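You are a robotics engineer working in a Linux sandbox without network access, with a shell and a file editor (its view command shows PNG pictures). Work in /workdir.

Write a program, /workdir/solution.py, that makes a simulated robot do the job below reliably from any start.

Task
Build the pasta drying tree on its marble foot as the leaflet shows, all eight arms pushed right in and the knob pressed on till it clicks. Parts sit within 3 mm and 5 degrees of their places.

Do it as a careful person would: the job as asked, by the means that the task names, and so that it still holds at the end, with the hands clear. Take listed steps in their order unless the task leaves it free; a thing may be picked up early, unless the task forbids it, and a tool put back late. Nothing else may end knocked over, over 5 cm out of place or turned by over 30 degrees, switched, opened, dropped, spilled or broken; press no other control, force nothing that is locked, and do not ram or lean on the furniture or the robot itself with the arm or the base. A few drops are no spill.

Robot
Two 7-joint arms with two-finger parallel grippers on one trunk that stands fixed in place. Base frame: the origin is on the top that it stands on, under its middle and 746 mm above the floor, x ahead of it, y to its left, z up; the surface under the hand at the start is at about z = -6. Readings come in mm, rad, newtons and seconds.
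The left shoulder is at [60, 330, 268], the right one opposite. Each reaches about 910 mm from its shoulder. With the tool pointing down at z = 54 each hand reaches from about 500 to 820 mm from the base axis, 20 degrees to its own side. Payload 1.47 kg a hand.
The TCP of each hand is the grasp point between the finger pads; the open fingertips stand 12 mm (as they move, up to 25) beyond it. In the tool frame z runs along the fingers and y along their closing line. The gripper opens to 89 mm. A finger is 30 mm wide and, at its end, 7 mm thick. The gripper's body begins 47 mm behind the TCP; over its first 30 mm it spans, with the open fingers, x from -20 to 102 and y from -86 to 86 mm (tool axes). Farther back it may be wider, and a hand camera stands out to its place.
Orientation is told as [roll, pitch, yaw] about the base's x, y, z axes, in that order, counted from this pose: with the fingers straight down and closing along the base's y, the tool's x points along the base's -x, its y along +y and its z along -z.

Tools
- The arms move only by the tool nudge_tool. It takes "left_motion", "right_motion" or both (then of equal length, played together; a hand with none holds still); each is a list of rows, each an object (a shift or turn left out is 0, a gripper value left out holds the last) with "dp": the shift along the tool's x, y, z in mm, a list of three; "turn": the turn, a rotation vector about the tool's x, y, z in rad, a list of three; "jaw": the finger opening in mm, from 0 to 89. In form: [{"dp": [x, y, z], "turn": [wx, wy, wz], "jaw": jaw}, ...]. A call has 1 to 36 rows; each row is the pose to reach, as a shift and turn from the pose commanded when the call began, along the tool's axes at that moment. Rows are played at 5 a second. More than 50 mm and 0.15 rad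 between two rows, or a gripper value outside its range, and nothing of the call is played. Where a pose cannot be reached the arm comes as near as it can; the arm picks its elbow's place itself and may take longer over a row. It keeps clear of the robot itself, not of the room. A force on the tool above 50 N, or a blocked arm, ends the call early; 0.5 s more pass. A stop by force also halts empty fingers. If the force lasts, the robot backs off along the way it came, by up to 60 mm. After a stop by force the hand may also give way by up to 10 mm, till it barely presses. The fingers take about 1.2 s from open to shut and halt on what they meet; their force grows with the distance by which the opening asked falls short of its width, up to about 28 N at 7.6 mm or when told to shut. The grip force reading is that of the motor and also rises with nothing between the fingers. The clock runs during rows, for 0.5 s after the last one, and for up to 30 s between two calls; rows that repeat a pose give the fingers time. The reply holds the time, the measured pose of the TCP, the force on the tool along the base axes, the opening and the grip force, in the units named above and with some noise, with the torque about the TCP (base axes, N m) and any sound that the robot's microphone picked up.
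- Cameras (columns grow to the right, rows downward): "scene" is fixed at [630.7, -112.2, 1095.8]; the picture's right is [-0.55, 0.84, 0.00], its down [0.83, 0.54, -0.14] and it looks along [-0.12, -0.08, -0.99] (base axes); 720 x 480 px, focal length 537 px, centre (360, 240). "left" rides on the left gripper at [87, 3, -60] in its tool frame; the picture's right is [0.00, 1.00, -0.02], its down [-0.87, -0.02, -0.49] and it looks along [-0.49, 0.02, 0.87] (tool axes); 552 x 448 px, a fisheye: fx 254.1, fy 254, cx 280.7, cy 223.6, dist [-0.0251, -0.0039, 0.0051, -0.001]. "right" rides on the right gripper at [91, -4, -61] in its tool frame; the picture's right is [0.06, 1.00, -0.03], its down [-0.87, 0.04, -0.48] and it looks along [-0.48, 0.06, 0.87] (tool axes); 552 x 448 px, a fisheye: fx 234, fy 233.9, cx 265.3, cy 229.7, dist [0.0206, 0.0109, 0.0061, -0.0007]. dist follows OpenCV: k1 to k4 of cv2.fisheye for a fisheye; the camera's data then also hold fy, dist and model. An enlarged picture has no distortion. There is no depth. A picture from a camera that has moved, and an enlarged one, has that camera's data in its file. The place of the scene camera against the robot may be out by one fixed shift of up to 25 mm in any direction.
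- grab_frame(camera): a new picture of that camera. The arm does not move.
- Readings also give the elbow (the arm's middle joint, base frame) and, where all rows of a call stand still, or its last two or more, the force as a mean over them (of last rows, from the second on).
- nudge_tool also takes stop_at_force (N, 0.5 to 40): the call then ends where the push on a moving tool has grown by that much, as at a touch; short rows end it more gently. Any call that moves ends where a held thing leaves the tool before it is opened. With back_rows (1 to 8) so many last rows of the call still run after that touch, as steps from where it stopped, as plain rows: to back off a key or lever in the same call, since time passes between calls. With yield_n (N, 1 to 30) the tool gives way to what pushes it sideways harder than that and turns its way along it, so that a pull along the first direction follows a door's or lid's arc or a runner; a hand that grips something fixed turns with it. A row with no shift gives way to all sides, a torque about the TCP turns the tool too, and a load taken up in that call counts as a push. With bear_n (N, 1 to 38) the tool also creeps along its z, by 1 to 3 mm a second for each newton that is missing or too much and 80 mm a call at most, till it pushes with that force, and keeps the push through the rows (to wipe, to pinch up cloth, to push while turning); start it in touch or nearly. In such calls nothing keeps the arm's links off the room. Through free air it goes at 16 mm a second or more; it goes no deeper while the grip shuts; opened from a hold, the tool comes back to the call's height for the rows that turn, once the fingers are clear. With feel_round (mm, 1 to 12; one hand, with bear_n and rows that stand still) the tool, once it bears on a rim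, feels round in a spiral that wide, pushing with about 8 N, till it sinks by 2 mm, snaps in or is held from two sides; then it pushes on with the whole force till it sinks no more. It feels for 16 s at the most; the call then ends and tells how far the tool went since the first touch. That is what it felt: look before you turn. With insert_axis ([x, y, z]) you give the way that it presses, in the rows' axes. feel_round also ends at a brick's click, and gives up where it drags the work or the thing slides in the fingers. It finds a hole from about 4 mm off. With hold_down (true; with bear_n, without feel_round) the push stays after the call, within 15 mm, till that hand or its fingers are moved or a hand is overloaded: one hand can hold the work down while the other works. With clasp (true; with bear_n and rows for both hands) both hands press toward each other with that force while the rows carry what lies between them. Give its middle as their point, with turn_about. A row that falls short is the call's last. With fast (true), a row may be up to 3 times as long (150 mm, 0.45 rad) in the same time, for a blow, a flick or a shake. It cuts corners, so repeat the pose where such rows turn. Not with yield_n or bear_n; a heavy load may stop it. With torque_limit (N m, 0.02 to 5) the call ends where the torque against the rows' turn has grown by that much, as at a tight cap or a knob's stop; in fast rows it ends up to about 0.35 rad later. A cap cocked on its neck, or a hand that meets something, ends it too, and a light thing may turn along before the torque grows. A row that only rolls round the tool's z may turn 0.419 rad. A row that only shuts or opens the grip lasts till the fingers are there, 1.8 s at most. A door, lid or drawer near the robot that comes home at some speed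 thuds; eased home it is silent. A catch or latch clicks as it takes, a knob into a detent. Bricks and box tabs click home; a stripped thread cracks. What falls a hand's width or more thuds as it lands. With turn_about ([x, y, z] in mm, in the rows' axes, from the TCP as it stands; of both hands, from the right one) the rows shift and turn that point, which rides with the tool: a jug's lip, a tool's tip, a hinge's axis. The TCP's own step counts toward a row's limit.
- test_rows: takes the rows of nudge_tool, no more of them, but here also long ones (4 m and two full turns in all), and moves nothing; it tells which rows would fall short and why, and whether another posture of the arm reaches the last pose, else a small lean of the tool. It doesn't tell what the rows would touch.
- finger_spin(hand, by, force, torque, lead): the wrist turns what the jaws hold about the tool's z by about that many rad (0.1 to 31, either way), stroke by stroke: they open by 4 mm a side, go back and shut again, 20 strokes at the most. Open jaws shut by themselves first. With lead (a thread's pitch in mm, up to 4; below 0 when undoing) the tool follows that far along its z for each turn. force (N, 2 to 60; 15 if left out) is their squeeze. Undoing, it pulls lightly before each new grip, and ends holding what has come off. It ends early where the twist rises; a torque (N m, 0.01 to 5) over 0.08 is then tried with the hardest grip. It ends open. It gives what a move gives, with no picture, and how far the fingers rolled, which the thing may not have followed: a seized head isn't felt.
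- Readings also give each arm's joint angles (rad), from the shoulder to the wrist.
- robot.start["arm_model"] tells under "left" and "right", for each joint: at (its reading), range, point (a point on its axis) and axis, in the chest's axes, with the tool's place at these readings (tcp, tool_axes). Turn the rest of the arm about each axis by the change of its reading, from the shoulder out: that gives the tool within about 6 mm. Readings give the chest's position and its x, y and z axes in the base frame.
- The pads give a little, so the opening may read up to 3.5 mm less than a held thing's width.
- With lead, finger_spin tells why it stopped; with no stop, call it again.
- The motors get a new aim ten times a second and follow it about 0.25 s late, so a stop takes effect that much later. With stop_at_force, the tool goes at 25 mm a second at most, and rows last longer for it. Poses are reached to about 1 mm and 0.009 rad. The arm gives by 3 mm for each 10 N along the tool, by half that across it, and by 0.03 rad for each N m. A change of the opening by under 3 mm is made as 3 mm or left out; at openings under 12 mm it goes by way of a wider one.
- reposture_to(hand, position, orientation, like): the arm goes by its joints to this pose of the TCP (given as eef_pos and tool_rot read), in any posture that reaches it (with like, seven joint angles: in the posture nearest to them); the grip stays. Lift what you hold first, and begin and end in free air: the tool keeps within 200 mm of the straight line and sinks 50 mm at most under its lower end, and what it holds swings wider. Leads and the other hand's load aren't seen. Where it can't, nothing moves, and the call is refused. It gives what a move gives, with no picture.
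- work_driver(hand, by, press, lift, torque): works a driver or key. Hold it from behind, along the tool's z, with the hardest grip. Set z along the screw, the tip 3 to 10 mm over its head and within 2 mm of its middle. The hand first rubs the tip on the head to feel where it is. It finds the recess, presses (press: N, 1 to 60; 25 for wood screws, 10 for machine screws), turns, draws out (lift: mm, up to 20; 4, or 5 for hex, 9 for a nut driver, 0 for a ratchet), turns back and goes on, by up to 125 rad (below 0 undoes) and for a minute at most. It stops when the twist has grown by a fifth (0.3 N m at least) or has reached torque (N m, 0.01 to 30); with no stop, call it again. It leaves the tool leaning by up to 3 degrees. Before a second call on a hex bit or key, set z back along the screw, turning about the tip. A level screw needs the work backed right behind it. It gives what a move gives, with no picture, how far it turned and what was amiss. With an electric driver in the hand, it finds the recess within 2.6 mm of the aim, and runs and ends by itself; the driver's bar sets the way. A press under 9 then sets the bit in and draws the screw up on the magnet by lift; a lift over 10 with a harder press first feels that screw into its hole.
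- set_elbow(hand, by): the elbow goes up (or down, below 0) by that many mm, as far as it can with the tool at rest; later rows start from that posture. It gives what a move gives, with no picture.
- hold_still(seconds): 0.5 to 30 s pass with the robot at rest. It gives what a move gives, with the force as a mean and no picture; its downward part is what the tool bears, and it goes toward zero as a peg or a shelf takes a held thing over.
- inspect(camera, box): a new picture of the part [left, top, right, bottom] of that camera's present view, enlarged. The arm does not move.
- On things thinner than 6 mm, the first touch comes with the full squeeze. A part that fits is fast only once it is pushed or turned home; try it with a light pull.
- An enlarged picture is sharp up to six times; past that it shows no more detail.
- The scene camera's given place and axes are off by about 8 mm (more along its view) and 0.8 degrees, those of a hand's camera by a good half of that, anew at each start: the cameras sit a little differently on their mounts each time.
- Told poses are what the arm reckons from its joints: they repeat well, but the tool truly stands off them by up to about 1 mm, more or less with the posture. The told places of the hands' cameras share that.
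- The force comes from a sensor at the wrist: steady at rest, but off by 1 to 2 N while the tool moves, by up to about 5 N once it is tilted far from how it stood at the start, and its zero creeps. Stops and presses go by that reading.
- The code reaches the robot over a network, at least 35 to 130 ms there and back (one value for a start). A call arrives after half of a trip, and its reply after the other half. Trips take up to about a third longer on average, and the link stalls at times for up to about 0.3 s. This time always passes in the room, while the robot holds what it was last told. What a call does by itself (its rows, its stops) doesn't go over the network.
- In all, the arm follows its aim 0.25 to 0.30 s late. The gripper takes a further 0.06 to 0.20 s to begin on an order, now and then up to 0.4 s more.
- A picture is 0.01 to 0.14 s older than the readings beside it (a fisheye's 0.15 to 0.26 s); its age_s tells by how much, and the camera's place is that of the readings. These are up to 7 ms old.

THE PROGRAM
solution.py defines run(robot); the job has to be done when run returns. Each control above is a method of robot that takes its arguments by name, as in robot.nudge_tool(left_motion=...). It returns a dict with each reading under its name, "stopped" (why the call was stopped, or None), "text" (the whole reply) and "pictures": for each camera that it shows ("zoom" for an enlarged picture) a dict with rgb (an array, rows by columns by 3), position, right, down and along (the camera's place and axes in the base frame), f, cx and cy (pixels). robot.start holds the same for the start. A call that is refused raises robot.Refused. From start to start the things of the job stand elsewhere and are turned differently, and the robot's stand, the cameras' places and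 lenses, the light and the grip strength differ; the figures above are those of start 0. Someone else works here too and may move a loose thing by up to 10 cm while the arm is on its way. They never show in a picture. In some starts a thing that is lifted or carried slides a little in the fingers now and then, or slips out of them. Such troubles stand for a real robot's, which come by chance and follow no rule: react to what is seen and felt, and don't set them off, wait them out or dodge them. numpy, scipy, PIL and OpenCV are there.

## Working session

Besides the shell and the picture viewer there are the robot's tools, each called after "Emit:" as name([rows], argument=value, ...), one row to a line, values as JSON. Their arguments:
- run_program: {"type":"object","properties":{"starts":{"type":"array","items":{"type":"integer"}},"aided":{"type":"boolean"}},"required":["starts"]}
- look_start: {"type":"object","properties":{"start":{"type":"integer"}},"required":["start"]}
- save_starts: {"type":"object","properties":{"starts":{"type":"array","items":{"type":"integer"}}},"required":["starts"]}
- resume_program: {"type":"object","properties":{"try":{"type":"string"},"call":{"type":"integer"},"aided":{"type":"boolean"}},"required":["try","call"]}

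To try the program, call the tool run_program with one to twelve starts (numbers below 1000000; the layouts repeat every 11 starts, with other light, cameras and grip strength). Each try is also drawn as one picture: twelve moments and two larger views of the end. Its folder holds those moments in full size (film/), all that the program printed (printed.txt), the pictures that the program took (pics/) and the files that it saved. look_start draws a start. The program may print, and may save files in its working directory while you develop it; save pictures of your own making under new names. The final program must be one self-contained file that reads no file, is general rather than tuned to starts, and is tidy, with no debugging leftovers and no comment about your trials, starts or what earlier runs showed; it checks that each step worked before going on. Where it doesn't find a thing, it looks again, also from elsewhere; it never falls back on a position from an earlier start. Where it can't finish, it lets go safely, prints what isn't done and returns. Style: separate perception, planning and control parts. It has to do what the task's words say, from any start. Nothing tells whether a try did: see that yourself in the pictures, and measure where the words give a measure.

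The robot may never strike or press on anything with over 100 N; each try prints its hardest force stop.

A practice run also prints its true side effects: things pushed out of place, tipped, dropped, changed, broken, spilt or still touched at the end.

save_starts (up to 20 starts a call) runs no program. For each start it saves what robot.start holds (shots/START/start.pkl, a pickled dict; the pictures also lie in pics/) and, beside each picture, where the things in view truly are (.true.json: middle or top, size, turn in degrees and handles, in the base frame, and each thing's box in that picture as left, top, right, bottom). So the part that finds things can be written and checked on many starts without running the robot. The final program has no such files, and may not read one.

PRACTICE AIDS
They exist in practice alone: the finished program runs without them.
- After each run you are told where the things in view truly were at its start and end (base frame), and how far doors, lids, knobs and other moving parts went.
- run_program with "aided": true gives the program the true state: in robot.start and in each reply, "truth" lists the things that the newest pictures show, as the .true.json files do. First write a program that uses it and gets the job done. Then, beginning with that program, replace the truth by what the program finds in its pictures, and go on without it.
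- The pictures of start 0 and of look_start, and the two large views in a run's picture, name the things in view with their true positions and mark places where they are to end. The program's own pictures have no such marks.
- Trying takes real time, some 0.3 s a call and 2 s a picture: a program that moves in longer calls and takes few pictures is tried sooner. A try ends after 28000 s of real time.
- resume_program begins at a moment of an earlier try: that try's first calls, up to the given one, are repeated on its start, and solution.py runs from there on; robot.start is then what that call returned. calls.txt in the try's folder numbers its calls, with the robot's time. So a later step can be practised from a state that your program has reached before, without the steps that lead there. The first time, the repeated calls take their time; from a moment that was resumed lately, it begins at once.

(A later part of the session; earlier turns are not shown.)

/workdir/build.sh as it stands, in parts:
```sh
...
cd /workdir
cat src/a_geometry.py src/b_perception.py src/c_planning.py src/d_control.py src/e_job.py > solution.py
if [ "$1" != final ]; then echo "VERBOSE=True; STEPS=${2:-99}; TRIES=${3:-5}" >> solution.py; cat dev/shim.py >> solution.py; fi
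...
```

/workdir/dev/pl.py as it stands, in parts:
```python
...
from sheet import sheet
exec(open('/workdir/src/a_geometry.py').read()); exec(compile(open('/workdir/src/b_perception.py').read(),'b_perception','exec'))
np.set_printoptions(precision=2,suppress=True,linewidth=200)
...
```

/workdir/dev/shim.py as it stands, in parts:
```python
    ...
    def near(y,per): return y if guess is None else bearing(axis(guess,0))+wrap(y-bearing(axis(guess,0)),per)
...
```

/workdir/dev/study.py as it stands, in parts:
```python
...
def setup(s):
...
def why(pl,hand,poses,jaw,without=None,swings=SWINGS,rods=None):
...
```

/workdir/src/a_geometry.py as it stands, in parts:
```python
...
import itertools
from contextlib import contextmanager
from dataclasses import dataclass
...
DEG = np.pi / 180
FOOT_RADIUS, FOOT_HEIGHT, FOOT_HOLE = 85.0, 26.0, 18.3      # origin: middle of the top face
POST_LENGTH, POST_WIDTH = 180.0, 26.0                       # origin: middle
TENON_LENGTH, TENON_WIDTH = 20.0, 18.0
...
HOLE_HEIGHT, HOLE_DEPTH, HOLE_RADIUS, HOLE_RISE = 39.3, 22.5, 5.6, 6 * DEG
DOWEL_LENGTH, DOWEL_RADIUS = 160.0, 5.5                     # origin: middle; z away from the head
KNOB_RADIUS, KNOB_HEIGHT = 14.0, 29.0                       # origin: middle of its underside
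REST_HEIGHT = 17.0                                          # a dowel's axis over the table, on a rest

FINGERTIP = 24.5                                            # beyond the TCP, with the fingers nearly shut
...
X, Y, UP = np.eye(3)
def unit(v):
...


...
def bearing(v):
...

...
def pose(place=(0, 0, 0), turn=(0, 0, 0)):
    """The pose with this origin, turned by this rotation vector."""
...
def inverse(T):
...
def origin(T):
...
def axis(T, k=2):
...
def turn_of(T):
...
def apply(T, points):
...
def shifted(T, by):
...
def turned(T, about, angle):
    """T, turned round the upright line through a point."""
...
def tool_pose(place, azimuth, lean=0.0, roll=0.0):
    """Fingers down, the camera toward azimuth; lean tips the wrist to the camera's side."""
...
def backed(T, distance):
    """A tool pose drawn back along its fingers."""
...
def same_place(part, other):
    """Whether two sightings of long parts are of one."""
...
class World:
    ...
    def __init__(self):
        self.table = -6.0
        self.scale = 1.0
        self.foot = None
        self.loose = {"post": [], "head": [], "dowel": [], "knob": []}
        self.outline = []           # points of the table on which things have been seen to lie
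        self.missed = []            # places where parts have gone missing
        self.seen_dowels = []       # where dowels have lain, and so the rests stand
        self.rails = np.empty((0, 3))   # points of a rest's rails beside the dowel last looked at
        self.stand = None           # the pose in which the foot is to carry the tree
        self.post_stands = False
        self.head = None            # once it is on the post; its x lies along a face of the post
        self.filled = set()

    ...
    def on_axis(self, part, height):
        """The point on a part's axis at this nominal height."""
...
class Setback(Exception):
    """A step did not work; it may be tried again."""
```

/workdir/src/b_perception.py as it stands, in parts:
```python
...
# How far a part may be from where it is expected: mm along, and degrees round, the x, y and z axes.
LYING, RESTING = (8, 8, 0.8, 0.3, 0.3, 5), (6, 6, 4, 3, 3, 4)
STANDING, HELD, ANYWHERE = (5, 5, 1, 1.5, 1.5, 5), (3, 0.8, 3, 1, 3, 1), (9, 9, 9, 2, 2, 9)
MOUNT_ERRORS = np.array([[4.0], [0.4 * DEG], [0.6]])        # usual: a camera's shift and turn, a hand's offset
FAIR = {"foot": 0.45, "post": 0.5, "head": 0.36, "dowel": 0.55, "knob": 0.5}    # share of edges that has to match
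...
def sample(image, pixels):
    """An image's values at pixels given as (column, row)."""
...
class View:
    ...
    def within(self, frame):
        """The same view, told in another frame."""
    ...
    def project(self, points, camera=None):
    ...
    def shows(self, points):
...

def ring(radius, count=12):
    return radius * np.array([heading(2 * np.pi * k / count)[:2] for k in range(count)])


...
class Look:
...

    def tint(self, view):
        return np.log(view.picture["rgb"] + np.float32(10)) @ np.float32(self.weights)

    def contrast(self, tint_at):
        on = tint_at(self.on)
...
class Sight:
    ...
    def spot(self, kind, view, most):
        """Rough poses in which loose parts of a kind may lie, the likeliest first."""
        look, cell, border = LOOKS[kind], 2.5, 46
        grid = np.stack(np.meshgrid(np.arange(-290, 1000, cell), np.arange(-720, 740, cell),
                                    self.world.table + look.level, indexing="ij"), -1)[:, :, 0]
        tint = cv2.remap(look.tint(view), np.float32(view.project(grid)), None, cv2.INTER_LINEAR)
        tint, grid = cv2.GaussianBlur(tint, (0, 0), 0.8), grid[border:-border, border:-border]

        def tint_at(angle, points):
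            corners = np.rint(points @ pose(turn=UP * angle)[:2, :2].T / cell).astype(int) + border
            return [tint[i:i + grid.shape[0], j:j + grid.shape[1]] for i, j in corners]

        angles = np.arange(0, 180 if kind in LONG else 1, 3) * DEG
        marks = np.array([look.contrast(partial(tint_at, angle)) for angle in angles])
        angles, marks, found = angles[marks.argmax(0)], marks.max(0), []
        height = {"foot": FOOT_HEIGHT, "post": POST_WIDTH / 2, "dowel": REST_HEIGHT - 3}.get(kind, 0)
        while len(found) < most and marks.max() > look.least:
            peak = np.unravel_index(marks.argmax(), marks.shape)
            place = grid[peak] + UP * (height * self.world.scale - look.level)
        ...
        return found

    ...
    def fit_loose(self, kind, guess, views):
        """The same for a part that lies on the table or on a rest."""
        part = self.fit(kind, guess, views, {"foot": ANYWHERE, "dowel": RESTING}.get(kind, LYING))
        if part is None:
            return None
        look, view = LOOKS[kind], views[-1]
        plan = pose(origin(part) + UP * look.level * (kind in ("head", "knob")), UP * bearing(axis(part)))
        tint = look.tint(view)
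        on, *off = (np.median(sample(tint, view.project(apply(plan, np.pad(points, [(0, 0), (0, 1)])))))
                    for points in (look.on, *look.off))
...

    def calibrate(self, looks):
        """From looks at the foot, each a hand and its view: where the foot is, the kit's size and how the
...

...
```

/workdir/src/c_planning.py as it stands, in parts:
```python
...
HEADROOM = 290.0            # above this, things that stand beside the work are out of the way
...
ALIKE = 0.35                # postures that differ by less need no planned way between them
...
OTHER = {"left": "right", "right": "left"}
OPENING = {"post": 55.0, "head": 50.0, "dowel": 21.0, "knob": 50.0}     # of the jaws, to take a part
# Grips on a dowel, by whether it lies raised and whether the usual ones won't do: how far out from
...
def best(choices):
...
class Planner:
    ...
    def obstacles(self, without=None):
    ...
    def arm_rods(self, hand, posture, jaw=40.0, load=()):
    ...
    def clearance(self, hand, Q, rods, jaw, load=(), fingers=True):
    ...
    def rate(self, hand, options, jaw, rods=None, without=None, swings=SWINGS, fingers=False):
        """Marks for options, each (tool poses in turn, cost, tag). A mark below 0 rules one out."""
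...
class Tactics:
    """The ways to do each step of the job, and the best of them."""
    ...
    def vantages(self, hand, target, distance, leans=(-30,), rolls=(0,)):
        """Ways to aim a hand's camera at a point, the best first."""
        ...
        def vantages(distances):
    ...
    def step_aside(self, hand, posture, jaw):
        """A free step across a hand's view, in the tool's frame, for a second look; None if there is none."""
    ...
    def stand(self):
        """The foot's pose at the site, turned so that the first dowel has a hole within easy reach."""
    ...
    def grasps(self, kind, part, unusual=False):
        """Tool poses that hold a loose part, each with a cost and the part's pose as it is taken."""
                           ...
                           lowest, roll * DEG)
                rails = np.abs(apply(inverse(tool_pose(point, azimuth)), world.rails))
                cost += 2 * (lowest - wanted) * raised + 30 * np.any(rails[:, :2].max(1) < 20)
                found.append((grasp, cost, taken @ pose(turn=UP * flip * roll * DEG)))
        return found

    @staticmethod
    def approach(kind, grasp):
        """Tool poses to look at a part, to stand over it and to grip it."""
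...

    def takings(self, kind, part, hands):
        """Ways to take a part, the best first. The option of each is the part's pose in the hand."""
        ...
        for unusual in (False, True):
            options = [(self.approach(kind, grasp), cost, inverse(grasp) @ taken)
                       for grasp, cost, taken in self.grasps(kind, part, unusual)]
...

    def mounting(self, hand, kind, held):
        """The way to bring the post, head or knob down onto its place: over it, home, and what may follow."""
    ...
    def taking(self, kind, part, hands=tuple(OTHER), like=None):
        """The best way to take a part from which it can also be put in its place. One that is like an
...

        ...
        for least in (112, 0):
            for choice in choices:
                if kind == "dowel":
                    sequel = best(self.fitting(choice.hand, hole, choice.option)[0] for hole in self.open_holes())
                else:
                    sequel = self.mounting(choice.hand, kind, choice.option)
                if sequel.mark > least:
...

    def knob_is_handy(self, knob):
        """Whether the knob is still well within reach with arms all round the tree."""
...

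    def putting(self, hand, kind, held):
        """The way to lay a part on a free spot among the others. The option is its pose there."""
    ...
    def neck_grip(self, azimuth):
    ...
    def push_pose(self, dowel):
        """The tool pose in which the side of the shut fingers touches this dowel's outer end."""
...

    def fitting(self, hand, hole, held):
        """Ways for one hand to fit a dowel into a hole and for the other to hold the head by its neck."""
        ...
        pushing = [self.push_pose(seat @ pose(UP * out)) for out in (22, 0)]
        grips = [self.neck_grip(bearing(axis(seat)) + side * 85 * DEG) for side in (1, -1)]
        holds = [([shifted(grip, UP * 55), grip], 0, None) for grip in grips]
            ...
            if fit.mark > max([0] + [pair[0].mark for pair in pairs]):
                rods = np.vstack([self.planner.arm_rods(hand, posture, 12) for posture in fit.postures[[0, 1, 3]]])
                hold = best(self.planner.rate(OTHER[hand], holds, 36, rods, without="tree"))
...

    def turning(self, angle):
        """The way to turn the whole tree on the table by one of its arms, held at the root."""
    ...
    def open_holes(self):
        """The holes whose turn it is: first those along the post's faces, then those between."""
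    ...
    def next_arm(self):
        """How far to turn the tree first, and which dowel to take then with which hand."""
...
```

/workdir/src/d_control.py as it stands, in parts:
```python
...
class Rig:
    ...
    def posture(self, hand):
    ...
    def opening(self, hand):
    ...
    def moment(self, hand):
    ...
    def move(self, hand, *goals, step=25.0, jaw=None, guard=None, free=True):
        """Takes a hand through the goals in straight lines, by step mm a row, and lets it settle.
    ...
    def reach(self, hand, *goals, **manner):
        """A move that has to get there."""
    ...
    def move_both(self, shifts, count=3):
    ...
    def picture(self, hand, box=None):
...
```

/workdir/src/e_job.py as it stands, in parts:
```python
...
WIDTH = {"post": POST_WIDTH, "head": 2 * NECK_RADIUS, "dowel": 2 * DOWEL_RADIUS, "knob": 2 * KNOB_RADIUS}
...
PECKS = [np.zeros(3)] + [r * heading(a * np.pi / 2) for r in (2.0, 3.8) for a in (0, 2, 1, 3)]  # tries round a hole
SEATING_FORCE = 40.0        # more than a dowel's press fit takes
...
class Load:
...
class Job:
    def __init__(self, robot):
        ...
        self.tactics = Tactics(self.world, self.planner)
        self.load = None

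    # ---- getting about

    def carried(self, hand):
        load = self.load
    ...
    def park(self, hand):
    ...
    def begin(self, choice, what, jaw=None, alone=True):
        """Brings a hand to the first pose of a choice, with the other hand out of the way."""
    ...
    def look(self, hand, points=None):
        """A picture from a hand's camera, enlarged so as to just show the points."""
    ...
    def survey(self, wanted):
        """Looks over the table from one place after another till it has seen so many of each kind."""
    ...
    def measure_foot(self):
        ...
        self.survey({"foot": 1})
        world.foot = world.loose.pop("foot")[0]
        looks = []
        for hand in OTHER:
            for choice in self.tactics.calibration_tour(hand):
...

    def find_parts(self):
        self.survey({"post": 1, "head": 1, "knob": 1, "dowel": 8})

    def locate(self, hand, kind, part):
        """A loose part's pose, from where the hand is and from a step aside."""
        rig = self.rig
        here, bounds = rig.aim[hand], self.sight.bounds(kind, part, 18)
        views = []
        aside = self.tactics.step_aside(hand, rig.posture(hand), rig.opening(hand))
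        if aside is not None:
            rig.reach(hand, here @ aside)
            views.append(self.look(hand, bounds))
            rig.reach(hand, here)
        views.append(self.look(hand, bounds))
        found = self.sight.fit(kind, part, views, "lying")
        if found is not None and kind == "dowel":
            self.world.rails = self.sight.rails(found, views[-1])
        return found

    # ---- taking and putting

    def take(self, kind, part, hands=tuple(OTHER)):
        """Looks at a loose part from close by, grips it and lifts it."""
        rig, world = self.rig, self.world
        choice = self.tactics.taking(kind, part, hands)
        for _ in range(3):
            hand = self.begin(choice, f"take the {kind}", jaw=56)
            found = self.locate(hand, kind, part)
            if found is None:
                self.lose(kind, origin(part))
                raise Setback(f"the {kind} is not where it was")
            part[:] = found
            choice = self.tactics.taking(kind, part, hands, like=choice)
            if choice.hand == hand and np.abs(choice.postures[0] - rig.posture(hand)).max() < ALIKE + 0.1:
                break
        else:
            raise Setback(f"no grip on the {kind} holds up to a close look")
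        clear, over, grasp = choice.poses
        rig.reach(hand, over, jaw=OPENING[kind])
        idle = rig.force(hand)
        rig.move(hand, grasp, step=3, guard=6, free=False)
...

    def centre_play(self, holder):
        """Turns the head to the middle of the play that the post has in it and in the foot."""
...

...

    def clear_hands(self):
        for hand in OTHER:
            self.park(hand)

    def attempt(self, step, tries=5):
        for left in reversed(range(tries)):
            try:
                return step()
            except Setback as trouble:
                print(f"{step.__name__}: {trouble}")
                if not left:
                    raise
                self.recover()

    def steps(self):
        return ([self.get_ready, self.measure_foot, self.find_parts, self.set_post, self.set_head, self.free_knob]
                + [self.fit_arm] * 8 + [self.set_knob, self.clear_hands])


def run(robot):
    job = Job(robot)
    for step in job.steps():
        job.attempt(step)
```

View /workdir/pics/s.png

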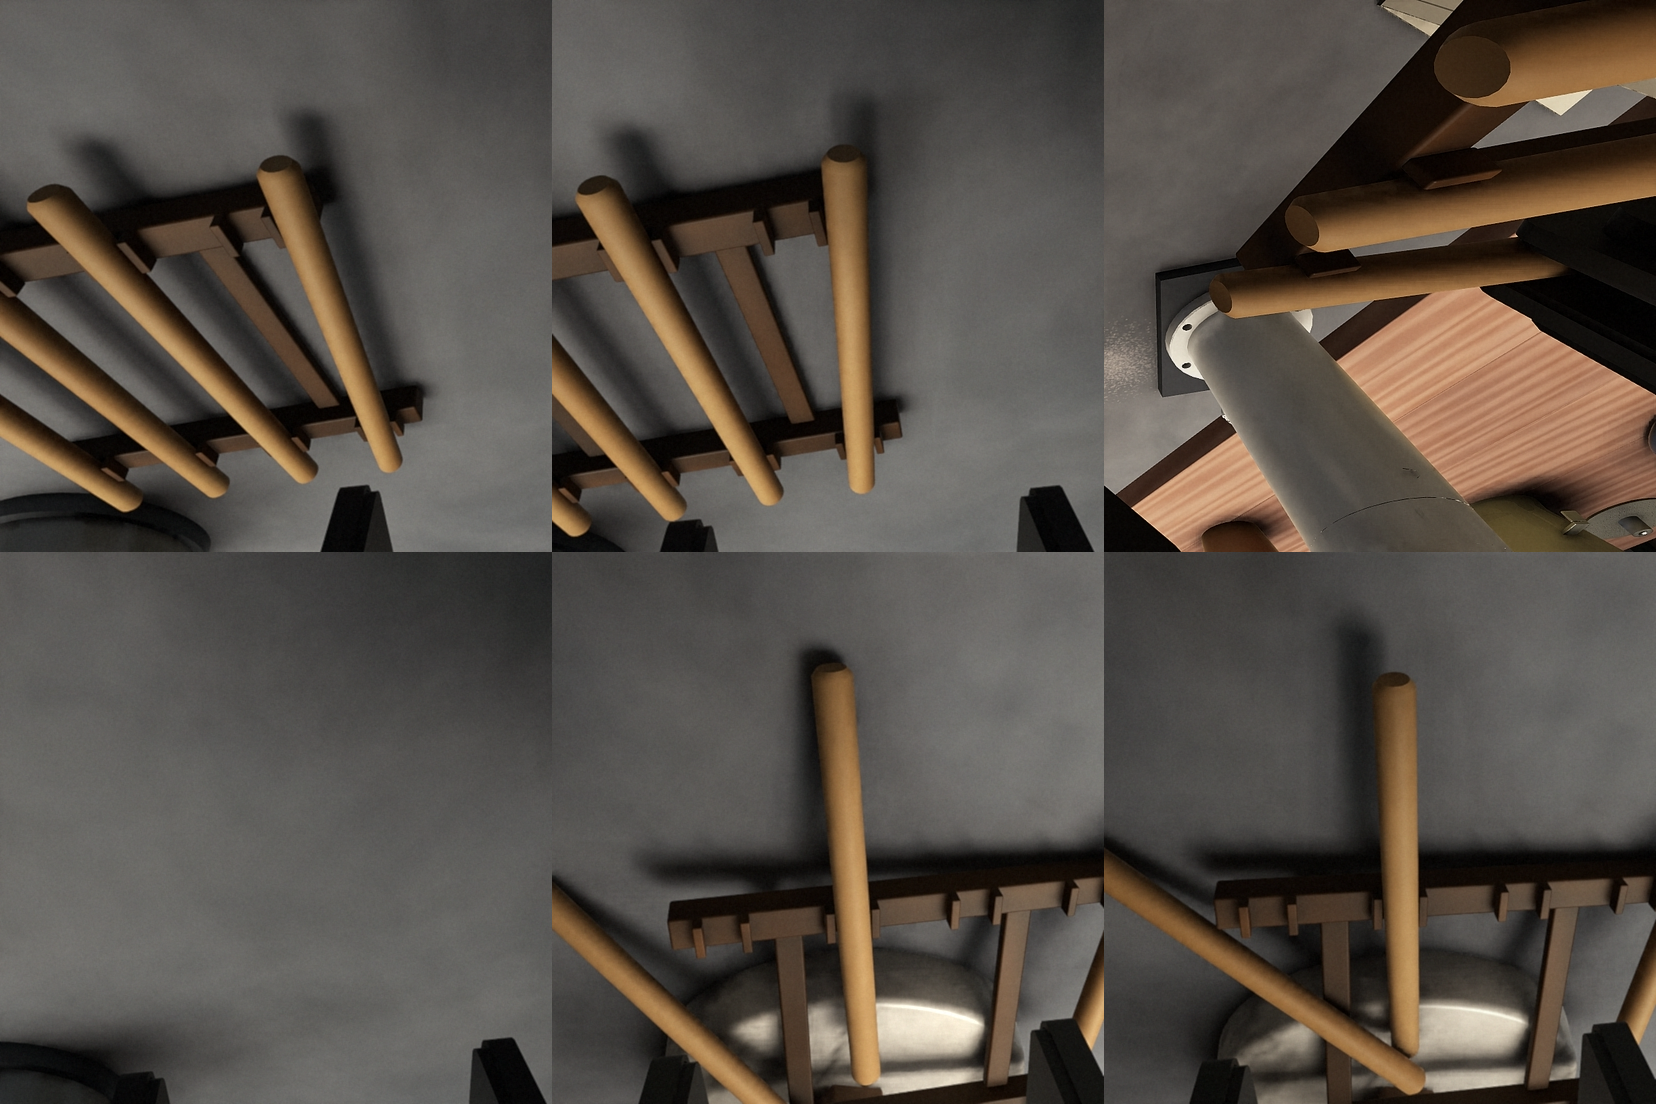

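```bash
cd /workdir; python3 - <<'E'
s=open('src/b_perception.py').read()
s=s.replace('''    def calibrate(self''','''    def hunt_foot(self, view):
        """The foot's pose if it is within a hand's width of where it was."""
        for shift in sorted(itertools.product(range(-110, 111, 22), repeat=2), key=np.linalg.norm)[:89]:
            foot = self.fit("foot", shifted(self.world.foot, [*shift, 0]), [view], LYING)
            if foot is not None:
                return foot
        return None

    def rest_stayed(self, dowel, before, after):
        """Whether the wood beside a dowel looks the same after the dowel has been lifted."""
        cells = [(x, side * y, 0) for x in range(-80, 81, 2) for y in range(16, 70, 2) for side in (1, -1)]
        points = apply(pose([*origin(dowel)[:2], self.world.table + 12], UP * bearing(axis(dowel))), cells)
        points = points[before.shows(points) & after.shows(points)]
        tints = [sample(cv2.GaussianBlur(tint(view, (1, 0, -1)), (0, 0), 7), view.project(points))
                 for view in (before, after)]
        self.debug = np.corrcoef(tints)[0, 1], np.std(tints[0])
        return np.std(tints[0]) < 0.03 or np.corrcoef(tints)[0, 1] > 0.55

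    def calibrate(self''')
s=s.replace('''    def tint(self, view):
        return np.log(view.picture["rgb"] + np.float32(10)) @ np.float32(self.weights)

''','')
s=s.replace('''def ring(''','''def tint(view, weights):
    return np.log(view.picture["rgb"] + np.float32(10)) @ np.float32(weights)


def ring(''')
s=s.replace('''        tint = cv2.remap(look.tint(view), np.float32(view.project(grid)), None, cv2.INTER_LINEAR)
        tint, grid = cv2.GaussianBlur(tint, (0, 0), 0.8)''','''        plan = cv2.remap(tint(view, look.weights), np.float32(view.project(grid)), None, cv2.INTER_LINEAR)
        plan, grid = cv2.GaussianBlur(plan, (0, 0), 0.8)''').replace("[tint[i:i +","[plan[i:i +")
s=s.replace('''        tint = look.tint(view)
        on, *off = (np.median(sample(tint,''','''        image = tint(view, look.weights)
        on, *off = (np.median(sample(image,''')
a=s.index("LYING, RESTING ="); b=s.index("MOUNT_ERRORS =")
s=s[:a]+'''LYING, RESTING, ANYWHERE = (8, 8, 0.8, 0.3, 0.3, 5), (6, 6, 5, 3, 3, 4), (9, 9, 12, 2, 2, 9)
STANDING, HELD, SLID = (4, 4, 1, 1.5, 1.5, 5), (3, 0.8, 3, 1, 3, 1), (8, 1, 8, 2, 12, 2)
'''+s[b:]
s=s.replace('''        part = self.fit(kind, guess, views, {"foot": ANYWHERE, "dowel": RESTING}.get(kind, LYING))
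''','''        part = self.fit(kind, guess, views, {"foot": (12, 12, 20, 1, 1, 9), "dowel": RESTING}.get(kind, LYING))
''')
open('src/b_perception.py','w').write(s)

s=open('src/a_geometry.py').read()
s=s.replace("        self.rails = np.empty((0, 3))   # points of a rest's rails beside the dowel last looked at\n","        self.wedged = []            # dowels that have lifted their rest\n        self.futile = []            # tool poses that have been tried in vain\n")
open('src/a_geometry.py','w').write(s)

s=open('src/c_planning.py').read()
s=s.replace('"dowel": 21.0,','"dowel": 18.0,')
s=s.replace('''                rails = np.abs(apply(inverse(tool_pose(point, azimuth)), world.rails))
                cost += 2 * (lowest - wanted) * raised + 30 * np.any(rails[:, :2].max(1) < 20)
''','''                cost += 2 * (lowest - wanted) * raised + 7 * self.crowding(grasp, part)
''')
s=s.replace('''    @staticmethod
    def approach(''','''    def crowding(self, grasp, dowel):
        """How deep the backs of the open fingers would cut into the other dowels."""
        world = self.world
        points = [world.on_axis(other, z) for other in world.loose["dowel"] if not same_place(other, dowel)
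                  for z in range(-78, 79, 4)]
        points = apply(inverse(grasp), np.reshape(points, (-1, 3)))
        points[:, :2] = np.abs(points[:, :2])
        corners = np.array([(15, 7, FINGERTIP), (15, 14, 15)]) + Y * OPENING["dowel"] / 2
        gaps = np.linalg.norm(np.maximum(points[:, None] - corners, 0), axis=-1)
        return (DOWEL_RADIUS * world.scale + 0.5 - gaps).max(initial=0)

    def futility(self, tool):
        changes = [inverse(tool) @ other for other in self.world.futile]
        return 30 * sum(np.linalg.norm(origin(change)) + 50 * np.linalg.norm(turn_of(change)) < 9 for change in changes)

    @staticmethod
    def approach(''')
s=s.replace("options = [(self.approach(kind, grasp), cost, inverse(grasp) @ taken)","options = [(self.approach(kind, grasp), cost + self.futility(grasp), inverse(grasp) @ taken)")
s=s.replace('''            for choice in choices:
                if kind == "dowel":
''','''            for choice in choices:
                if self.is_wedged(part) and self.pinning(choice, part).mark < 0:
                    continue
                if kind == "dowel":
''')
s=s.replace('''    def knob_is_handy(''','''    def is_wedged(self, part):
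        return any(same_place(part, other) for other in self.world.wedged)

    def pinning(self, taking, dowel):
        """The way for the other hand to hold down a dowel's rest: by another dowel on it, or by a rail."""
        world, options = self.world, []
        for other in world.seen_dowels:
            aside = apply(inverse(dowel), origin(other))[1]
            if not 30 < abs(aside) < 135 or np.linalg.norm(origin(other) - origin(dowel)) > 140:
                continue
            there = [loose for loose in world.loose["dowel"] if same_place(loose, other)]
            points = ([world.on_axis(there[0], z) + UP * DOWEL_RADIUS for z in (-25, 0, 25)] if there else
                      [world.on_axis(other, z) for z in (-RAIL_SPAN / 2, RAIL_SPAN / 2)])
            for point, half, roll in itertools.product(points, (0, np.pi), np.array([-38, -25, 0, 25, 38]) * DEG):
                tool = backed(tool_pose(point + UP * abs(7 * np.sin(roll)), bearing(axis(other)) + half, 0, roll), FINGERTIP)
                cost = abs(aside) / 4 + np.linalg.norm(point - origin(other)) / 5 + self.futility(tool)
                options.append(([shifted(tool, UP * 50), tool], cost, None))
        rods = np.vstack([self.planner.arm_rods(taking.hand, posture, 18) for posture in taking.postures[1:]])
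        return best(self.planner.rate(OTHER[taking.hand], options, 0, rods) if options else [])

    def knob_is_handy(''')
a=s.index("    def fitting("); b=s.index("        grips = [self.neck_grip")
s=s[:a]+'''    def fitting(self, hand, hole, held=None):
        """Ways for one hand to fit the dowel that it holds, or else only to push the one in the hole, and
        for the other hand to hold the head by its neck."""
        seat = self.world.seat(hole)
        pushing = [self.push_pose(seat @ pose(UP * out)) for out in (22, 0)]
        carried = ([shifted(pushing[0], UP * 50)] if held is None else
                   [seat @ pose(UP * out) @ inverse(held) for out in (70, 10)])
'''+s[b:]
s=s.replace("fit.postures[[0, 1, 3]]","fit.postures[[0, 1, -1]]")
open('src/c_planning.py','w').write(s)
s=open('src/a_geometry.py').read()
s=s.replace("REST_HEIGHT = 17.0                                          # a dowel's axis over the table, on a rest","REST_HEIGHT, RAIL_SPAN = 17.0, 110.0                        # of a dowel's axis on a rest; between its rails")
open('src/a_geometry.py','w').write(s)
E
python3 - <<'E'
s=open('/workdir/src/e_job.py').read()
a=s.index("    def find_parts(")
s=s[:a]+'''    def find_parts(self):
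        self.survey({"post": 1, "head": 1, "knob": 1, "dowel": 8})

    def find_tree(self):
        """Finds the foot again, and with it all that it carries."""
        world = self.world
        choice = best(choice for hand in OTHER if not self.carried(hand)
                      for choice in self.tactics.vantages(hand, origin(world.foot), 480, (-45, -30, -15)))
        hand = self.begin(choice, "look for the foot", jaw=89)
        foot = self.sight.hunt_foot(self.look(hand, self.sight.bounds("foot", world.foot, 100)))
        if foot is None:
            raise Setback("the foot is not to be seen")
        shift = (origin(foot) - origin(world.foot)) * [1, 1, 0]
        world.foot = shifted(world.foot, shift)
        world.head = None if world.head is None else shifted(world.head, shift)

    def see(self, hand, kind, guess, margin, window=None):
        """The pose of the foot or of a part that stands on it."""
        view = self.look(hand, self.sight.bounds(window or kind, guess, margin))
        found = self.sight.fit(kind, guess, [view], LYING if kind == "foot" else STANDING)
        if found is None:
            self.tree_missed = True
            raise Setback(f"the {kind} is not where it was")
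        return found

    def see_head(self, hand):
        self.world.head = self.see(hand, "head", self.world.head, 22)

    def locate(self, hand, kind, part):
        """Puts right the pose of a loose part and of those beside it, from where the hand is and from a step aside."""
        rig, world = self.rig, self.world
        here, bounds = rig.aim[hand], self.sight.bounds(kind, part, 18)
        views = []
        aside = self.tactics.step_aside(hand, rig.posture(hand), rig.opening(hand))
        if aside is not None:
            rig.reach(hand, here @ aside)
            views.append(self.look(hand, bounds))
            rig.reach(hand, here)
        views.append(self.look(hand, bounds))
        for other in world.loose[kind]:
            if np.linalg.norm(origin(other) - origin(part)) < 42:
                found = self.sight.fit_loose(kind, other, views)
                if found is not None:
                    other[:] = found
                elif other is part:
                    self.lose(kind, origin(part))
                    raise Setback(f"the {kind} is not where it was")

    # ---- taking and putting

    def take(self, kind, part, hands=tuple(OTHER)):
        """Looks at a loose part from close by, grips it and lifts it."""
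        rig, world = self.rig, self.world
        choice = self.close_in(kind, part, hands)
        hand, (clear, over, grasp) = choice.hand, choice.poses
        rig.reach(hand, over, jaw=OPENING[kind])
        helper = self.pin_rest(choice, part) if self.tactics.is_wedged(part) else None
        window = self.sight.bounds(kind, part, 25)
        before = self.look(hand, window) if kind == "dowel" else None
        self.grasp(hand, kind, grasp)
        held = inverse(rig.pose(hand)) @ grasp @ choice.option
        held = pose(origin(held) * [1, 0, 1], np.cross(axis(held), axis(held) * [1, 0, 1])) @ pose(turn=turn_of(held))
        self.load, lain = Load(hand, kind, held), rig.aim[hand]
        rig.move(hand, shifted(lain, UP * 12), over, step=6)
        self.check_load()
        if before and not self.sight.rest_stayed(part, before, self.look(hand, window)):
            world.wedged.append(part.copy())
            rig.move(hand, lain, step=3, guard=6, free=False)
            self.let_go(hand, OPENING[kind], over)
            raise Setback("the rest came up with the dowel")
        world.loose[kind] = [other for other in world.loose[kind] if other is not part]
        if helper:
            rig.reach(helper, backed(shifted(rig.aim[helper], UP * 50), 40))
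        rig.reach(hand, clear, step=15)

    def close_in(self, kind, part, hands):
        """Brings a hand over a loose part; gives the way to take it as it is seen from there."""
        choice = self.tactics.taking(kind, part, hands)
        for _ in range(3):
            hand = self.begin(choice, f"take the {kind}", jaw=56)
            self.locate(hand, kind, part)
            choice = self.tactics.taking(kind, part, hands, like=choice)
            if choice.hand == hand and np.abs(choice.postures[0] - self.rig.posture(hand)).max() < ALIKE + 0.1:
                return choice
        raise Setback(f"no grip on the {kind} holds up to a close look")

    def grasp(self, hand, kind, tool):
        """Lowers the open fingers round a part and shuts them on it."""
        rig = self.rig
        idle = rig.force(hand)
        rig.move(hand, tool, step=3, guard=5, free=False)
        self.ease(hand, idle)
        if rig.pose(hand)[2, 3] - tool[2, 3] > (3.2 if kind == "dowel" else 4.5):
            self.world.futile.append(tool)
            raise Setback(f"the fingers met something above the {kind}")
        width = rig.grip(hand, 0)
        if not -4 < width - WIDTH[kind] * self.world.scale < 2.5:
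            self.world.futile.append(tool)
            raise Setback(f"the fingers shut to {width} mm, which is not the {kind}")

    def pin_rest(self, taking, dowel):
        """Holds a dowel's rest down with the other hand's fingertips."""
        rig = self.rig
        choice = self.tactics.pinning(taking, dowel)
        helper = self.begin(choice, "hold the rest down", jaw=0, alone=False)
        self.world.futile.append(choice.poses[1])
        rig.move(helper, shifted(choice.poses[1], -UP * 14), step=3, guard=10, free=False)
        return helper

    def ease(self, hand, idle):
        """Lifts a hand that bears on something till it just doesn't."""
        for _ in range(3):
            push = (self.rig.force(hand) - idle)[2]
            if push < 1.2:
                return
            self.rig.move(hand, shifted(self.rig.aim[hand], UP * (0.7 + push / 3)), free=False)

    def lose(self, kind, near):
        self.world.loose[kind] = []
        self.world.missed.append(near[:2])

    def need(self, kind, count=1):
        if not self.world.loose[kind]:
            self.survey({kind: count})

    def check_load(self):
        load = self.load
        if self.rig.opening(load.hand) < WIDTH[load.kind] * self.world.scale - 5:
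            self.load = None
            self.lose(load.kind, origin(self.rig.pose(load.hand)))
            raise Setback(f"the {load.kind} slipped out of the fingers")

    def check_hold(self):
        """Sees with the carrying hand's camera how its load lies in the fingers."""
        self.check_load()
        load, tool = self.load, self.rig.pose(self.load.hand)
        view = self.look(load.hand, self.sight.bounds(load.kind, tool @ load.held, 10, held=load.kind != "dowel"))
        self.fit_load([view.within(tool)])

    def fit_load(self, views):
        for spread in (HELD, SLID):
            held = self.sight.fit(self.load.kind, self.load.held, views, spread)
            if held is not None:
                self.load.held = held
                return True
        return False

    def aim_load(self, goal, at, step=15):
        """Brings the load to a pose, truest at this height on its axis."""
        rig, load = self.rig, self.load
        rig.reach(load.hand, goal @ inverse(load.held), step=step)
        error = self.world.on_axis(goal, at) - self.world.on_axis(rig.pose(load.hand) @ load.held, at)
        if np.linalg.norm(error) > 0.45:
            rig.reach(load.hand, shifted(rig.aim[load.hand], error))

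    def lower(self, home, at, depth, force):
        """Lowers the load into or onto its place till it bears; tells how far short of home it is."""
        rig, load = self.rig, self.load
        self.aim_load(shifted(home, UP * (depth + 5)), at)
        rig.move(load.hand, shifted(rig.aim[load.hand], -UP * (depth + 5 + force / 3)), step=2, guard=force, free=False)
        self.check_load()
        return self.world.on_axis(rig.pose(load.hand) @ load.held, at)[2] - self.world.on_axis(home, at)[2]

    def let_go(self, hand, jaw, *retreat):
        self.rig.grip(hand, jaw)
        if self.carried(hand):
            self.load = None
        self.rig.reach(hand, *retreat)

    def bring(self, kind):
        """Takes the post, head or knob, unless it is in hand, and carries it over its place."""
        if not self.load:
            self.need(kind)
            self.take(kind, self.world.loose[kind][0])
        choice = self.tactics.mounting(self.load.hand, kind, self.load.held)
        self.begin(choice, f"mount the {kind}")
        self.check_load()
        return choice, choice.poses[1] @ self.load.held

    def put_down(self):
        """Puts the load on a free spot of the table from which it is easily taken."""
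        rig, load = self.rig, self.load
        choice = self.tactics.putting(load.hand, load.kind, load.held)
        hand = self.begin(choice, f"put the {load.kind} down")
        self.check_hold()
        self.aim_load(shifted(choice.option, UP * 10), 0)
        idle = rig.force(hand)
        rig.move(hand, shifted(rig.aim[hand], -UP * 13), step=2, guard=3, free=False)
        self.ease(hand, idle)
        self.world.loose[load.kind].append(choice.option)
        self.let_go(hand, OPENING[load.kind], shifted(rig.aim[hand], UP * 15), choice.poses[0])

    # ---- the steps

    def set_post(self):
        rig, world = self.rig, self.world
        if world.post_stands:
            return
        world.stand = self.tactics.stand()
        choice, home = self.bring("post")
        hand = choice.hand
        foot = self.see(hand, "foot", world.foot, 14, "socket")
        foot = pose(origin(foot), UP * bearing(axis(foot, 0)))
        home, world.foot = foot @ inverse(world.foot) @ home, foot
        for offset in PECKS:
            self.check_hold()
            if self.lower(shifted(home, offset), -POST_LENGTH / 2, TENON_LENGTH * world.scale, 14) < 4:
                break
            rig.reach(hand, shifted(rig.aim[hand], UP * 25), step=10)
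        else:
            raise Setback("the post won't go into the foot")
        self.shift_foot(hand, home)
        world.post_stands = True
        self.let_go(hand, OPENING["post"], backed(rig.aim[hand], 70))

    def shift_foot(self, hand, post):
        """Slides the foot by the post to where the tree has room."""
        rig, world = self.rig, self.world
        grip = post @ inverse(self.load.held)
        shift, angle = origin(world.stand) - origin(world.foot), turn_of(inverse(world.foot) @ world.stand)[2]
        shift[2] = 0
        if np.linalg.norm(shift) > 6 or abs(angle) > 8 * DEG:
            play = unit(shift + 1e-6) * min(7, np.linalg.norm(shift) / 2)
            beyond = angle + 3.5 * DEG * np.sign(angle) * (abs(angle) > 8 * DEG)
            way = [shifted(turned(grip, origin(post), share * beyond), share * (shift + play))
                   for share in (0, 0.5, 1)]
            rig.move(hand, *way, step=6, free=False)
            grip, world.foot = (shifted(turned(thing, origin(post), angle), shift) for thing in (grip, world.foot))
        rig.move(hand, grip, step=6, free=False)

    def set_head(self):
        rig, world = self.rig, self.world
        if world.head is not None:
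            return
        choice, home = self.bring("head")
        hand = choice.hand
        post = world.foot @ pose(UP * (POST_LENGTH / 2 - TENON_LENGTH) * world.scale)
        rig.reach(hand, choice.poses[0] @ pose(-X * 50))
        change = self.see(hand, "post", post, 20) @ inverse(post)
        for offset, twist in itertools.product(PECKS, (0, choice.option)):
            self.check_hold()
            goal = change @ shifted(turned(home, origin(home), twist), offset)
            if self.lower(goal, 0, TENON_LENGTH * world.scale, 6) < 6:
                break
            rig.reach(hand, shifted(rig.aim[hand], UP * 12), step=10)
        else:
            raise Setback("the head won't go onto the post")
        rig.move(hand, goal @ inverse(self.load.held), free=False)
        world.head = change @ world.foot @ pose(UP * (POST_LENGTH - 2 * TENON_LENGTH) * world.scale)
        self.let_go(hand, OPENING["head"], shifted(rig.aim[hand], UP * 55))
        self.see_head(hand)

    def free_knob(self):
        """Moves the knob aside if the tree's arms would keep the hands from it."""
        if not self.load:
            self.need("knob")
            if self.tactics.knob_is_handy(self.world.loose["knob"][0]):
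                return
            self.take("knob", self.world.loose["knob"][0])
        self.put_down()

    def turn_tree(self, angle):
        rig, world = self.rig, self.world
        choice = self.tactics.turning(angle)
        hand = self.begin(choice, "turn the tree", jaw=36)
        rig.reach(hand, choice.poses[1], step=5, guard=4)
        if not 5 < rig.grip(hand, 0) < 14:
            raise Setback("the fingers missed the arm by which to turn the tree")
        start = rig.pose(hand)
        way = [turned(rig.aim[hand], origin(world.head), share * angle) for share in np.linspace(0, 1, 9)[1:]]
        rig.move(hand, *way, step=6, free=False)
        world.head = rig.pose(hand) @ inverse(start) @ world.head
        self.let_go(hand, 30, shifted(rig.aim[hand], UP * 50))

    def fit_arm(self, count):
        """Sees to it that so many arms are home."""
        rig, world = self.rig, self.world
        if self.proud is not None:
            ways = [self.tactics.fitting(hand, self.proud) for hand in OTHER]
        elif len(world.filled) >= count:
            return
        else:
            if not self.load:
                self.need("dowel", 8 - len(world.filled))
                angle, hand, dowel = self.tactics.next_arm()
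                if angle:
                    self.turn_tree(angle)
                self.take("dowel", dowel, [hand])
            self.check_hold()
            ways = [self.tactics.fitting(self.load.hand, hole, self.load.held) for hole in self.tactics.open_holes()]
        fit, hold = max(ways, key=lambda pair: pair[0].mark)
        hand = self.begin(fit, "bring the dowel to a hole")
        holder = self.hold_head(hold)
        if self.proud is None:
            self.enter_dowel(hand, holder, fit.option)
        self.press_dowel(hand, holder, fit.option)
        if len(world.filled) == 8:
            self.centre_play(holder)
        self.let_go(holder, OPENING["head"], shifted(rig.aim[holder], UP * 55))

    def hold_head(self, hold):
        holder = self.begin(hold, "hold the head", jaw=OPENING["head"], alone=False)
        self.see_head(holder)
        grip = self.tactics.neck_grip(bearing(axis(hold.poses[0], 0)))
        self.rig.reach(holder, shifted(grip, UP * 28))
        self.grasp(holder, "head", grip)
        return holder

    def sight_dowel(self, hand, holder, hole):
        """Sees the head and the carried dowel with the same camera, that of the hand that holds the head."""
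        rig, world, load = self.rig, self.world, self.load
        self.see_head(holder)
        views = []
        for gap in (45, 14):
            rig.reach(hand, world.seat(hole) @ pose(UP * (HOLE_DEPTH * world.scale + gap)) @ inverse(load.held))
            tool = rig.pose(hand)
            views.append(self.look(holder, self.sight.bounds("dowel", tool @ load.held, 14, held=True)).within(tool))
        self.check_load()
        if not self.fit_load(views):
            raise Setback("the dowel is not to be seen in the fingers")

    def enter_dowel(self, hand, holder, hole):
        """Starts the carried dowel in its hole, firmly enough to stay there, and lets go of it."""
        rig, world = self.rig, self.world
        for offset in PECKS:
            self.sight_dowel(hand, holder, hole)
            seat = world.seat(hole)
            self.aim_load(seat @ pose(offset + UP * (HOLE_DEPTH * world.scale + 4)), -DOWEL_LENGTH / 2)
            before = rig.aim[hand]
            if self.feed(hand, holder, axis(seat)) - 4 > 5:
                world.filled.add(hole)
                self.proud = hole
                self.let_go(hand, 26, shifted(rig.aim[hand], 45 * axis(seat)))
                return
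            rig.reach(hand, shifted(before, 10 * axis(seat)), step=5)
        raise Setback("the dowel won't go into its hole")

    def feed(self, hand, holder, out):
        """Moves the dowel on, yielding sideways, till it meets a firm resistance. Tells how far it went."""
        rig = self.rig
        idle, apart = rig.force(hand), origin(rig.pose(hand)) - origin(rig.pose(holder))
        shift = -10 * out
        for _ in range(8):
            rig.reach(hand, shifted(rig.aim[hand], shift), step=2, free=False)
            self.check_load()
            push = rig.force(hand) - idle
            force, went = push @ out, (apart - origin(rig.pose(hand)) + origin(rig.pose(holder))) @ out
            print('    feed', np.round([force, went - 4], 1), push - force * out)
            if force > 13 or went > 18 or (force > 6 and went < 8):
                break
            shift = np.clip((push - force * out) / 4, -1, 1) - np.clip((15 - force) / 2, 2, 5) * out
        rig.reach(hand, shifted(rig.aim[hand], out * force / 2), step=3, free=False)
        return went

    def press_dowel(self, hand, holder, hole):
        """Pushes a started dowel home by its end, against the hand on the neck."""
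        rig, world = self.rig, self.world
        seat = world.seat(hole)
        behind = self.tactics.push_pose(seat @ pose(UP * (HOLE_DEPTH * world.scale + 2)))
        rig.reach(hand, behind)
        rig.grip(hand, 0)
        rest = origin(rig.aim[holder])
        for _ in range(3):
            short = self.push_end(hand, holder, seat)
            rig.move_both({hand: origin(behind) - origin(rig.aim[hand]), holder: rest - origin(rig.aim[holder])}, 5)
            if short < 0.5:
                break
        rig.reach(hand, shifted(rig.aim[hand], UP * 50))
        if short >= 0.5:
            raise Setback("the dowel won't go right in")
        self.proud = None
        if short == -np.inf:
            world.filled.remove(hole)
            self.lose("dowel", origin(seat))
            raise Setback("the dowel has fallen out of its hole")

    def push_end(self, hand, holder, seat):
        """Pushes harder and harder. The holder keeps its place; the pusher yields so as not to bend the
        dowel, which would jam. Tells how far short of home it stopped: -inf if there was nothing to push."""
        rig, out = self.rig, axis(seat)
        idle, idle_moment, holder_idle = rig.force(hand), rig.moment(hand), rig.force(holder)
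        anchor, root = origin(rig.pose(holder)), self.world.on_axis(seat, (HOLE_DEPTH - DOWEL_LENGTH) / 2)
        length = np.linalg.norm(origin(self.tactics.push_pose(seat)) - root)
        shifts, hard_at = {hand: -20 * out, holder: 4 * out}, []
        for _ in range(18):
            if not rig.move_both(shifts, int(np.linalg.norm(shifts[hand]) / 4) + 1):
                break
            push, give = rig.force(hand) - idle, anchor - origin(rig.pose(holder))
            lever = origin(rig.pose(hand)) + give - root
            bending = 1000 * (rig.moment(hand) - idle_moment) + np.cross(lever, push)
            sideways = np.cross(bending, lever) / (lever @ lever)
            force, short = push @ out, np.linalg.norm(lever) - length
            print('    press', np.round([force, short], 1), sideways, (rig.force(holder) - holder_idle)[2].round(1))
            if short < -6 and force < 3:
                return -np.inf
            hard_at = hard_at + [short] if force > SEATING_FORCE - 8 else []
            if len(hard_at) > 2 and force > SEATING_FORCE and short < 0.5 and hard_at[-3] - short < 0.7:
                return short
            advance = np.clip((SEATING_FORCE + 4 - force) / 2, -2, 7)
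            give[2] = np.clip((rig.force(holder) - holder_idle)[2] / 6, -1, 1)
            shifts = {hand: (give @ out - advance) * out + np.clip((2.5 if short > 0 else 1) * sideways, -3, 3),
                      holder: give + 0.25 * advance * unit(out * [1, 1, 0])}
        return np.inf

'''+s[s.index("    def centre_play("):s.index("    def clear_hands(")]+'''    def clear_hands(self):
        for hand in OTHER:
            self.park(hand)

    # ---- setbacks

    def draw_back(self):
        """Empty hands let go of what they steady, and both hands rise."""
        rig = self.rig
        if self.load:
            with suppress(Setback):
                self.check_load()
        for hand in OTHER:
            if not self.carried(hand) and 3 < rig.opening(hand) < 80 and rig.reading[f"{hand}_grasp_force"] > 8:
                rig.grip(hand, rig.opening(hand) + 9)
            if rig.pose(hand)[2, 3] < HEADROOM:
                rig.move(hand, shifted(rig.aim[hand], UP * 25), backed(shifted(rig.aim[hand], UP * 25), 35), step=10)

    def attempt(self, step, tries=8):
        for count in range(1, tries + 1):
            try:
                if count > 1:
                    self.draw_back()
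                if self.tree_missed:
                    self.tree_missed = False
                    self.find_tree()
                if self.load and count % 3 == 0:
                    self.put_down()
                step()
                return True
            except Setback as trouble:
                print(f"Setback: {trouble}.")
        return False

    def steps(self):
        return ([("raising the hands", self.get_ready), ("finding the foot", self.measure_foot),
                 ("finding the parts", self.find_parts), ("the post", self.set_post), ("the head", self.set_head),
                 ("laying the knob ready", self.free_knob)]
                + [(f"arm {count}", partial(self.fit_arm, count)) for count in range(1, 9)]
                + [("the knob", self.set_knob)])

    def leave(self):
        if self.load:
            self.put_down()
        self.clear_hands()


def run(robot):
    job = Job(robot)
    steps = job.steps()
    while steps and job.attempt(steps[0][1]):
        steps.pop(0)
    if steps:
        print("Not done:", ", ".join(name for name, _ in steps))
        job.attempt(job.draw_back)
    job.attempt(job.leave)
'''
s=s.replace("        self.load = None\n\n    # ---- getting","        self.load = None\n        self.proud = None           # the hole whose dowel is started but not yet home\n        self.tree_missed = False\n\n    # ---- getting")
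s=s.replace('''        world.foot = world.loose.pop("foot")[0]
''','''        world.foot = world.loose.pop("foot")[0]
        world.foot[2, 3] = world.table + FOOT_HEIGHT
''')
open('/workdir/src/e_job.py','w').write(s)
s=open('/workdir/src/a_geometry.py').read()
s=s.replace("import contextmanager","import contextmanager, suppress")
open('/workdir/src/a_geometry.py','w').write(s)
E
export OMP_NUM_THREADS=1 OPENBLAS_NUM_THREADS=1; (python3 dev/study3.py 0 1 2 3 4 > /tmp/a.txt 2>&1) & python3 dev/study3.py 5 6 7 8 9 10; wait; cat /tmp/a.txt
```

```text
L 5 [5, 5] drag 0 post 138 head 140 knob 137 | l40/21 tl40/18 tl40/18 tl40/18 no dowel can be brought to a hole
time 10.6
L 6 [5, 5] drag 0 post 138 head 140 knob 140 | l38/32 tl39/23 r38/11 tr39/25 r39/28 l39/33 tl39/27 tr33/35 time 6.7
L 7 [5, 5] drag 0 post 138 head 140 knob 140 | r40/25 l40/25 tr34/22 l39/26 r25/21 l28/25 tr38/22 l-9/22 time 7.2
L 8 [5, 5] drag 42 post 137 head 122 knob 127 | r37/31 tr36/22 l35/19 tl35/19 tr30/31 tl35/19 r18/22X tl35/19 time 36.3
L 9 [5, 5] drag 0 post 138 head 140 knob 115 | l40/34 r39/21 tl35/35 tr31/25 r34/11 l31/34 tr34/25 tr37/14 time 23.7
L 10 [5, 5] drag 0 post 138 head 133 knob 126 | l39/27 tr38/27 tl39/26 tr40/27 l39/26 tr30/26 l30/30 tr28/27 time 8.2
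L 0 [5, 5] drag 48 post 138 head -inf knob 131 | no dowel can be brought to a hole
time 1.3
L 1 [5, 5] drag 0 post 138 head 140 knob 131 | r40/26 l38/26 tr40/15 tr36/26 r38/15 tr38/26 tr31/26 tr22/23 time 15.8
L 2 [5, 5] drag 0 post 138 head 140 knob 140 | r40/15 tr34/23 l21/37 tr35/23 tr36/23 tr16/23 tr38/23 tr16/23 time 19.9
L 3 [5, 5] drag 29 post 138 head 104 knob 114 | r40/21 l39/35 tr40/29 tl37/35 l39/12 tl29/35X tl32/14X tl29/12X time 73.6
L 4 [5, 5] drag 30 post 137 head 92 knob 107 | l38/38 tr40/37 l35/35 r37/9 tl32/24 tl31/38X tl32/35X tl32/38X time 65.1
```

```bash
cd /workdir; cat > /tmp/w.py <<'E'
exec(open('dev/study.py').read().split("if __name__")[0])
st,w,pl=setup(0); tc=Tactics(w,pl); w.stand=tc.stand(); w.post_stands=True; w.foot=w.stand; print(origin(w.foot))
for h in OTHER:
    print(h,pl.rest[h],pl.clearance(h,pl.rest[h][None],pl.obstacles(),50))
    c=tc.takings('head',w.loose['head'][0],[h]); print(h,'take',[round(x.mark) for x in c[:4]])
    top=w.foot@pose(UP*140*w.scale)
    print([why(pl,h,[tool_pose(origin(top)+UP*z,a*DEG) for z in(140,80)],50,'tree') for a in range(0,360,60)])
for s in (3,4):
    st,w,pl=setup(s); tc=Tactics(w,pl); w.stand=tc.stand(); w.post_stands=True; w.foot=w.stand
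    for k,h in(('head','right'),('head','left'),('knob','left'),('knob','right')):
        r=sorted([(why(pl,h,tc.approach(k,g),50,k),c) for u in(False,True) for g,c,t in tc.grasps(k,w.loose[k][0],u)],reverse=True); print(s,k,h,r[:4])
E
python3 /tmp/w.py
```

```text
[ 296.11 -195.58   18.93]
left [-0.07 -0.35  0.    1.99  0.    1.51 -0.07] [75.02]
left take [117, 113, 108, 104]
[(43, 'arm b22@0 sw1.2'), (43, 'arm b22@0 sw1.2'), (43, 'arm b22@0 sw-1.2'), (43, 'arm b22@0 sw1.2'), (43, 'arm b22@0 sw1.2'), (43, 'arm b22@0 sw1.2')]
right [-0.07 -0.35  0.    1.99  0.    1.51 -0.07] [75.98]
right take [140, 139, 139, 139]
[(0, 'room b11@1 sw0.6'), (0, 'room b11@1 sw0.6'), (0, 'room b11@1 sw0.6'), (-7, 'free[-0.4 -0.9  0.6  2.4  0.5  1.6  3.1]@0 sw0.6'), (0, 'room b11@1 sw0.6'), (0, 'room b11@1 sw0.6')]
3 head right [((25, 'free[ 2.6 -0.7 -0.8  3.  -0.7  1.2 -0.2]@2 sw-0.6'), 36), ((10, 'own@2 sw-0.6'), 36), ((10, 'own@2 sw-0.6'), 36), ((10, 'free[ 2.6 -0.7 -0.8  3.  -0.7  1.2  3. ]@2 sw-0.6'), 36)]
3 head left [((41, 'arm b37@0 sw0.6'), 36), ((21, 'arm b37@0 sw0.0'), 20), ((18, 'arm b27@0 sw0.6'), 20), ((15, 'arm b27@0 sw1.2'), 36)]
3 knob left [((25, 'obst b31@0 sw0.6'), 14.0), ((22, 'free[ 2.8 -0.3 -0.7  3.  -0.3  0.8 -2.9]@2 sw0.6'), 8.0), ((20, 'free[ 1.7 -0.3  0.7  3.   0.2  0.8  2.7]@2 sw-0.6'), 8.0), ((19, 'obst b27@1 sw1.2'), 8.0)]
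3 knob right [((28, 'obst b15@0 sw0.6'), 8.0), ((28, 'arm b27@0 sw0.0'), 14.0), ((12, 'obst b17@0 sw1.2'), 8.0), ((11, 'obst b15@0 sw0.0'), 8.0)]
4 head right [((27, 'obst b36@0 sw-0.6'), 36), ((22, 'free[ 2.8 -0.8 -0.8  3.  -0.9  1.2  2.7]@2 sw-0.6'), 36), ((16, 'room b27@2 sw-0.6'), 36), ((16, 'free[ 2.6 -1.  -0.9  3.  -0.9  1.2 -0.6]@2 sw-0.6'), 20)]
4 head left [((28, 'obst b37@2 sw-1.2'), 36), ((28, 'obst b32@2 sw-1.2'), 36), ((19, 'obst b18@0 sw-1.2'), 20), ((19, 'obst b18@0 sw-1.2'), 20)]
4 knob left [((29, 'free[ 2.8 -0.5 -1.5  2.9 -0.3  0.9 -2.4]@2 sw1.2'), 14.0), ((16, 'obst b22@0 sw0.6'), 8.0), ((16, 'free[ 2.5 -0.4 -0.7  3.  -0.3  0.8 -2.7]@2 sw0.6'), 8.0), ((15, 'free[ 2.4 -0.8 -1.5  3.  -0.6  0.9 -2. ]@2 sw1.2'), 14.0)]
4 knob right [((20, 'arm b27@0 sw0.6'), 14.0), ((12, 'arm b27@0 sw0.6'), 8.0), ((7, 'arm b36@0 sw1.2'), 8.0), ((7, 'arm b31@0 sw1.2'), 8.0)]
```

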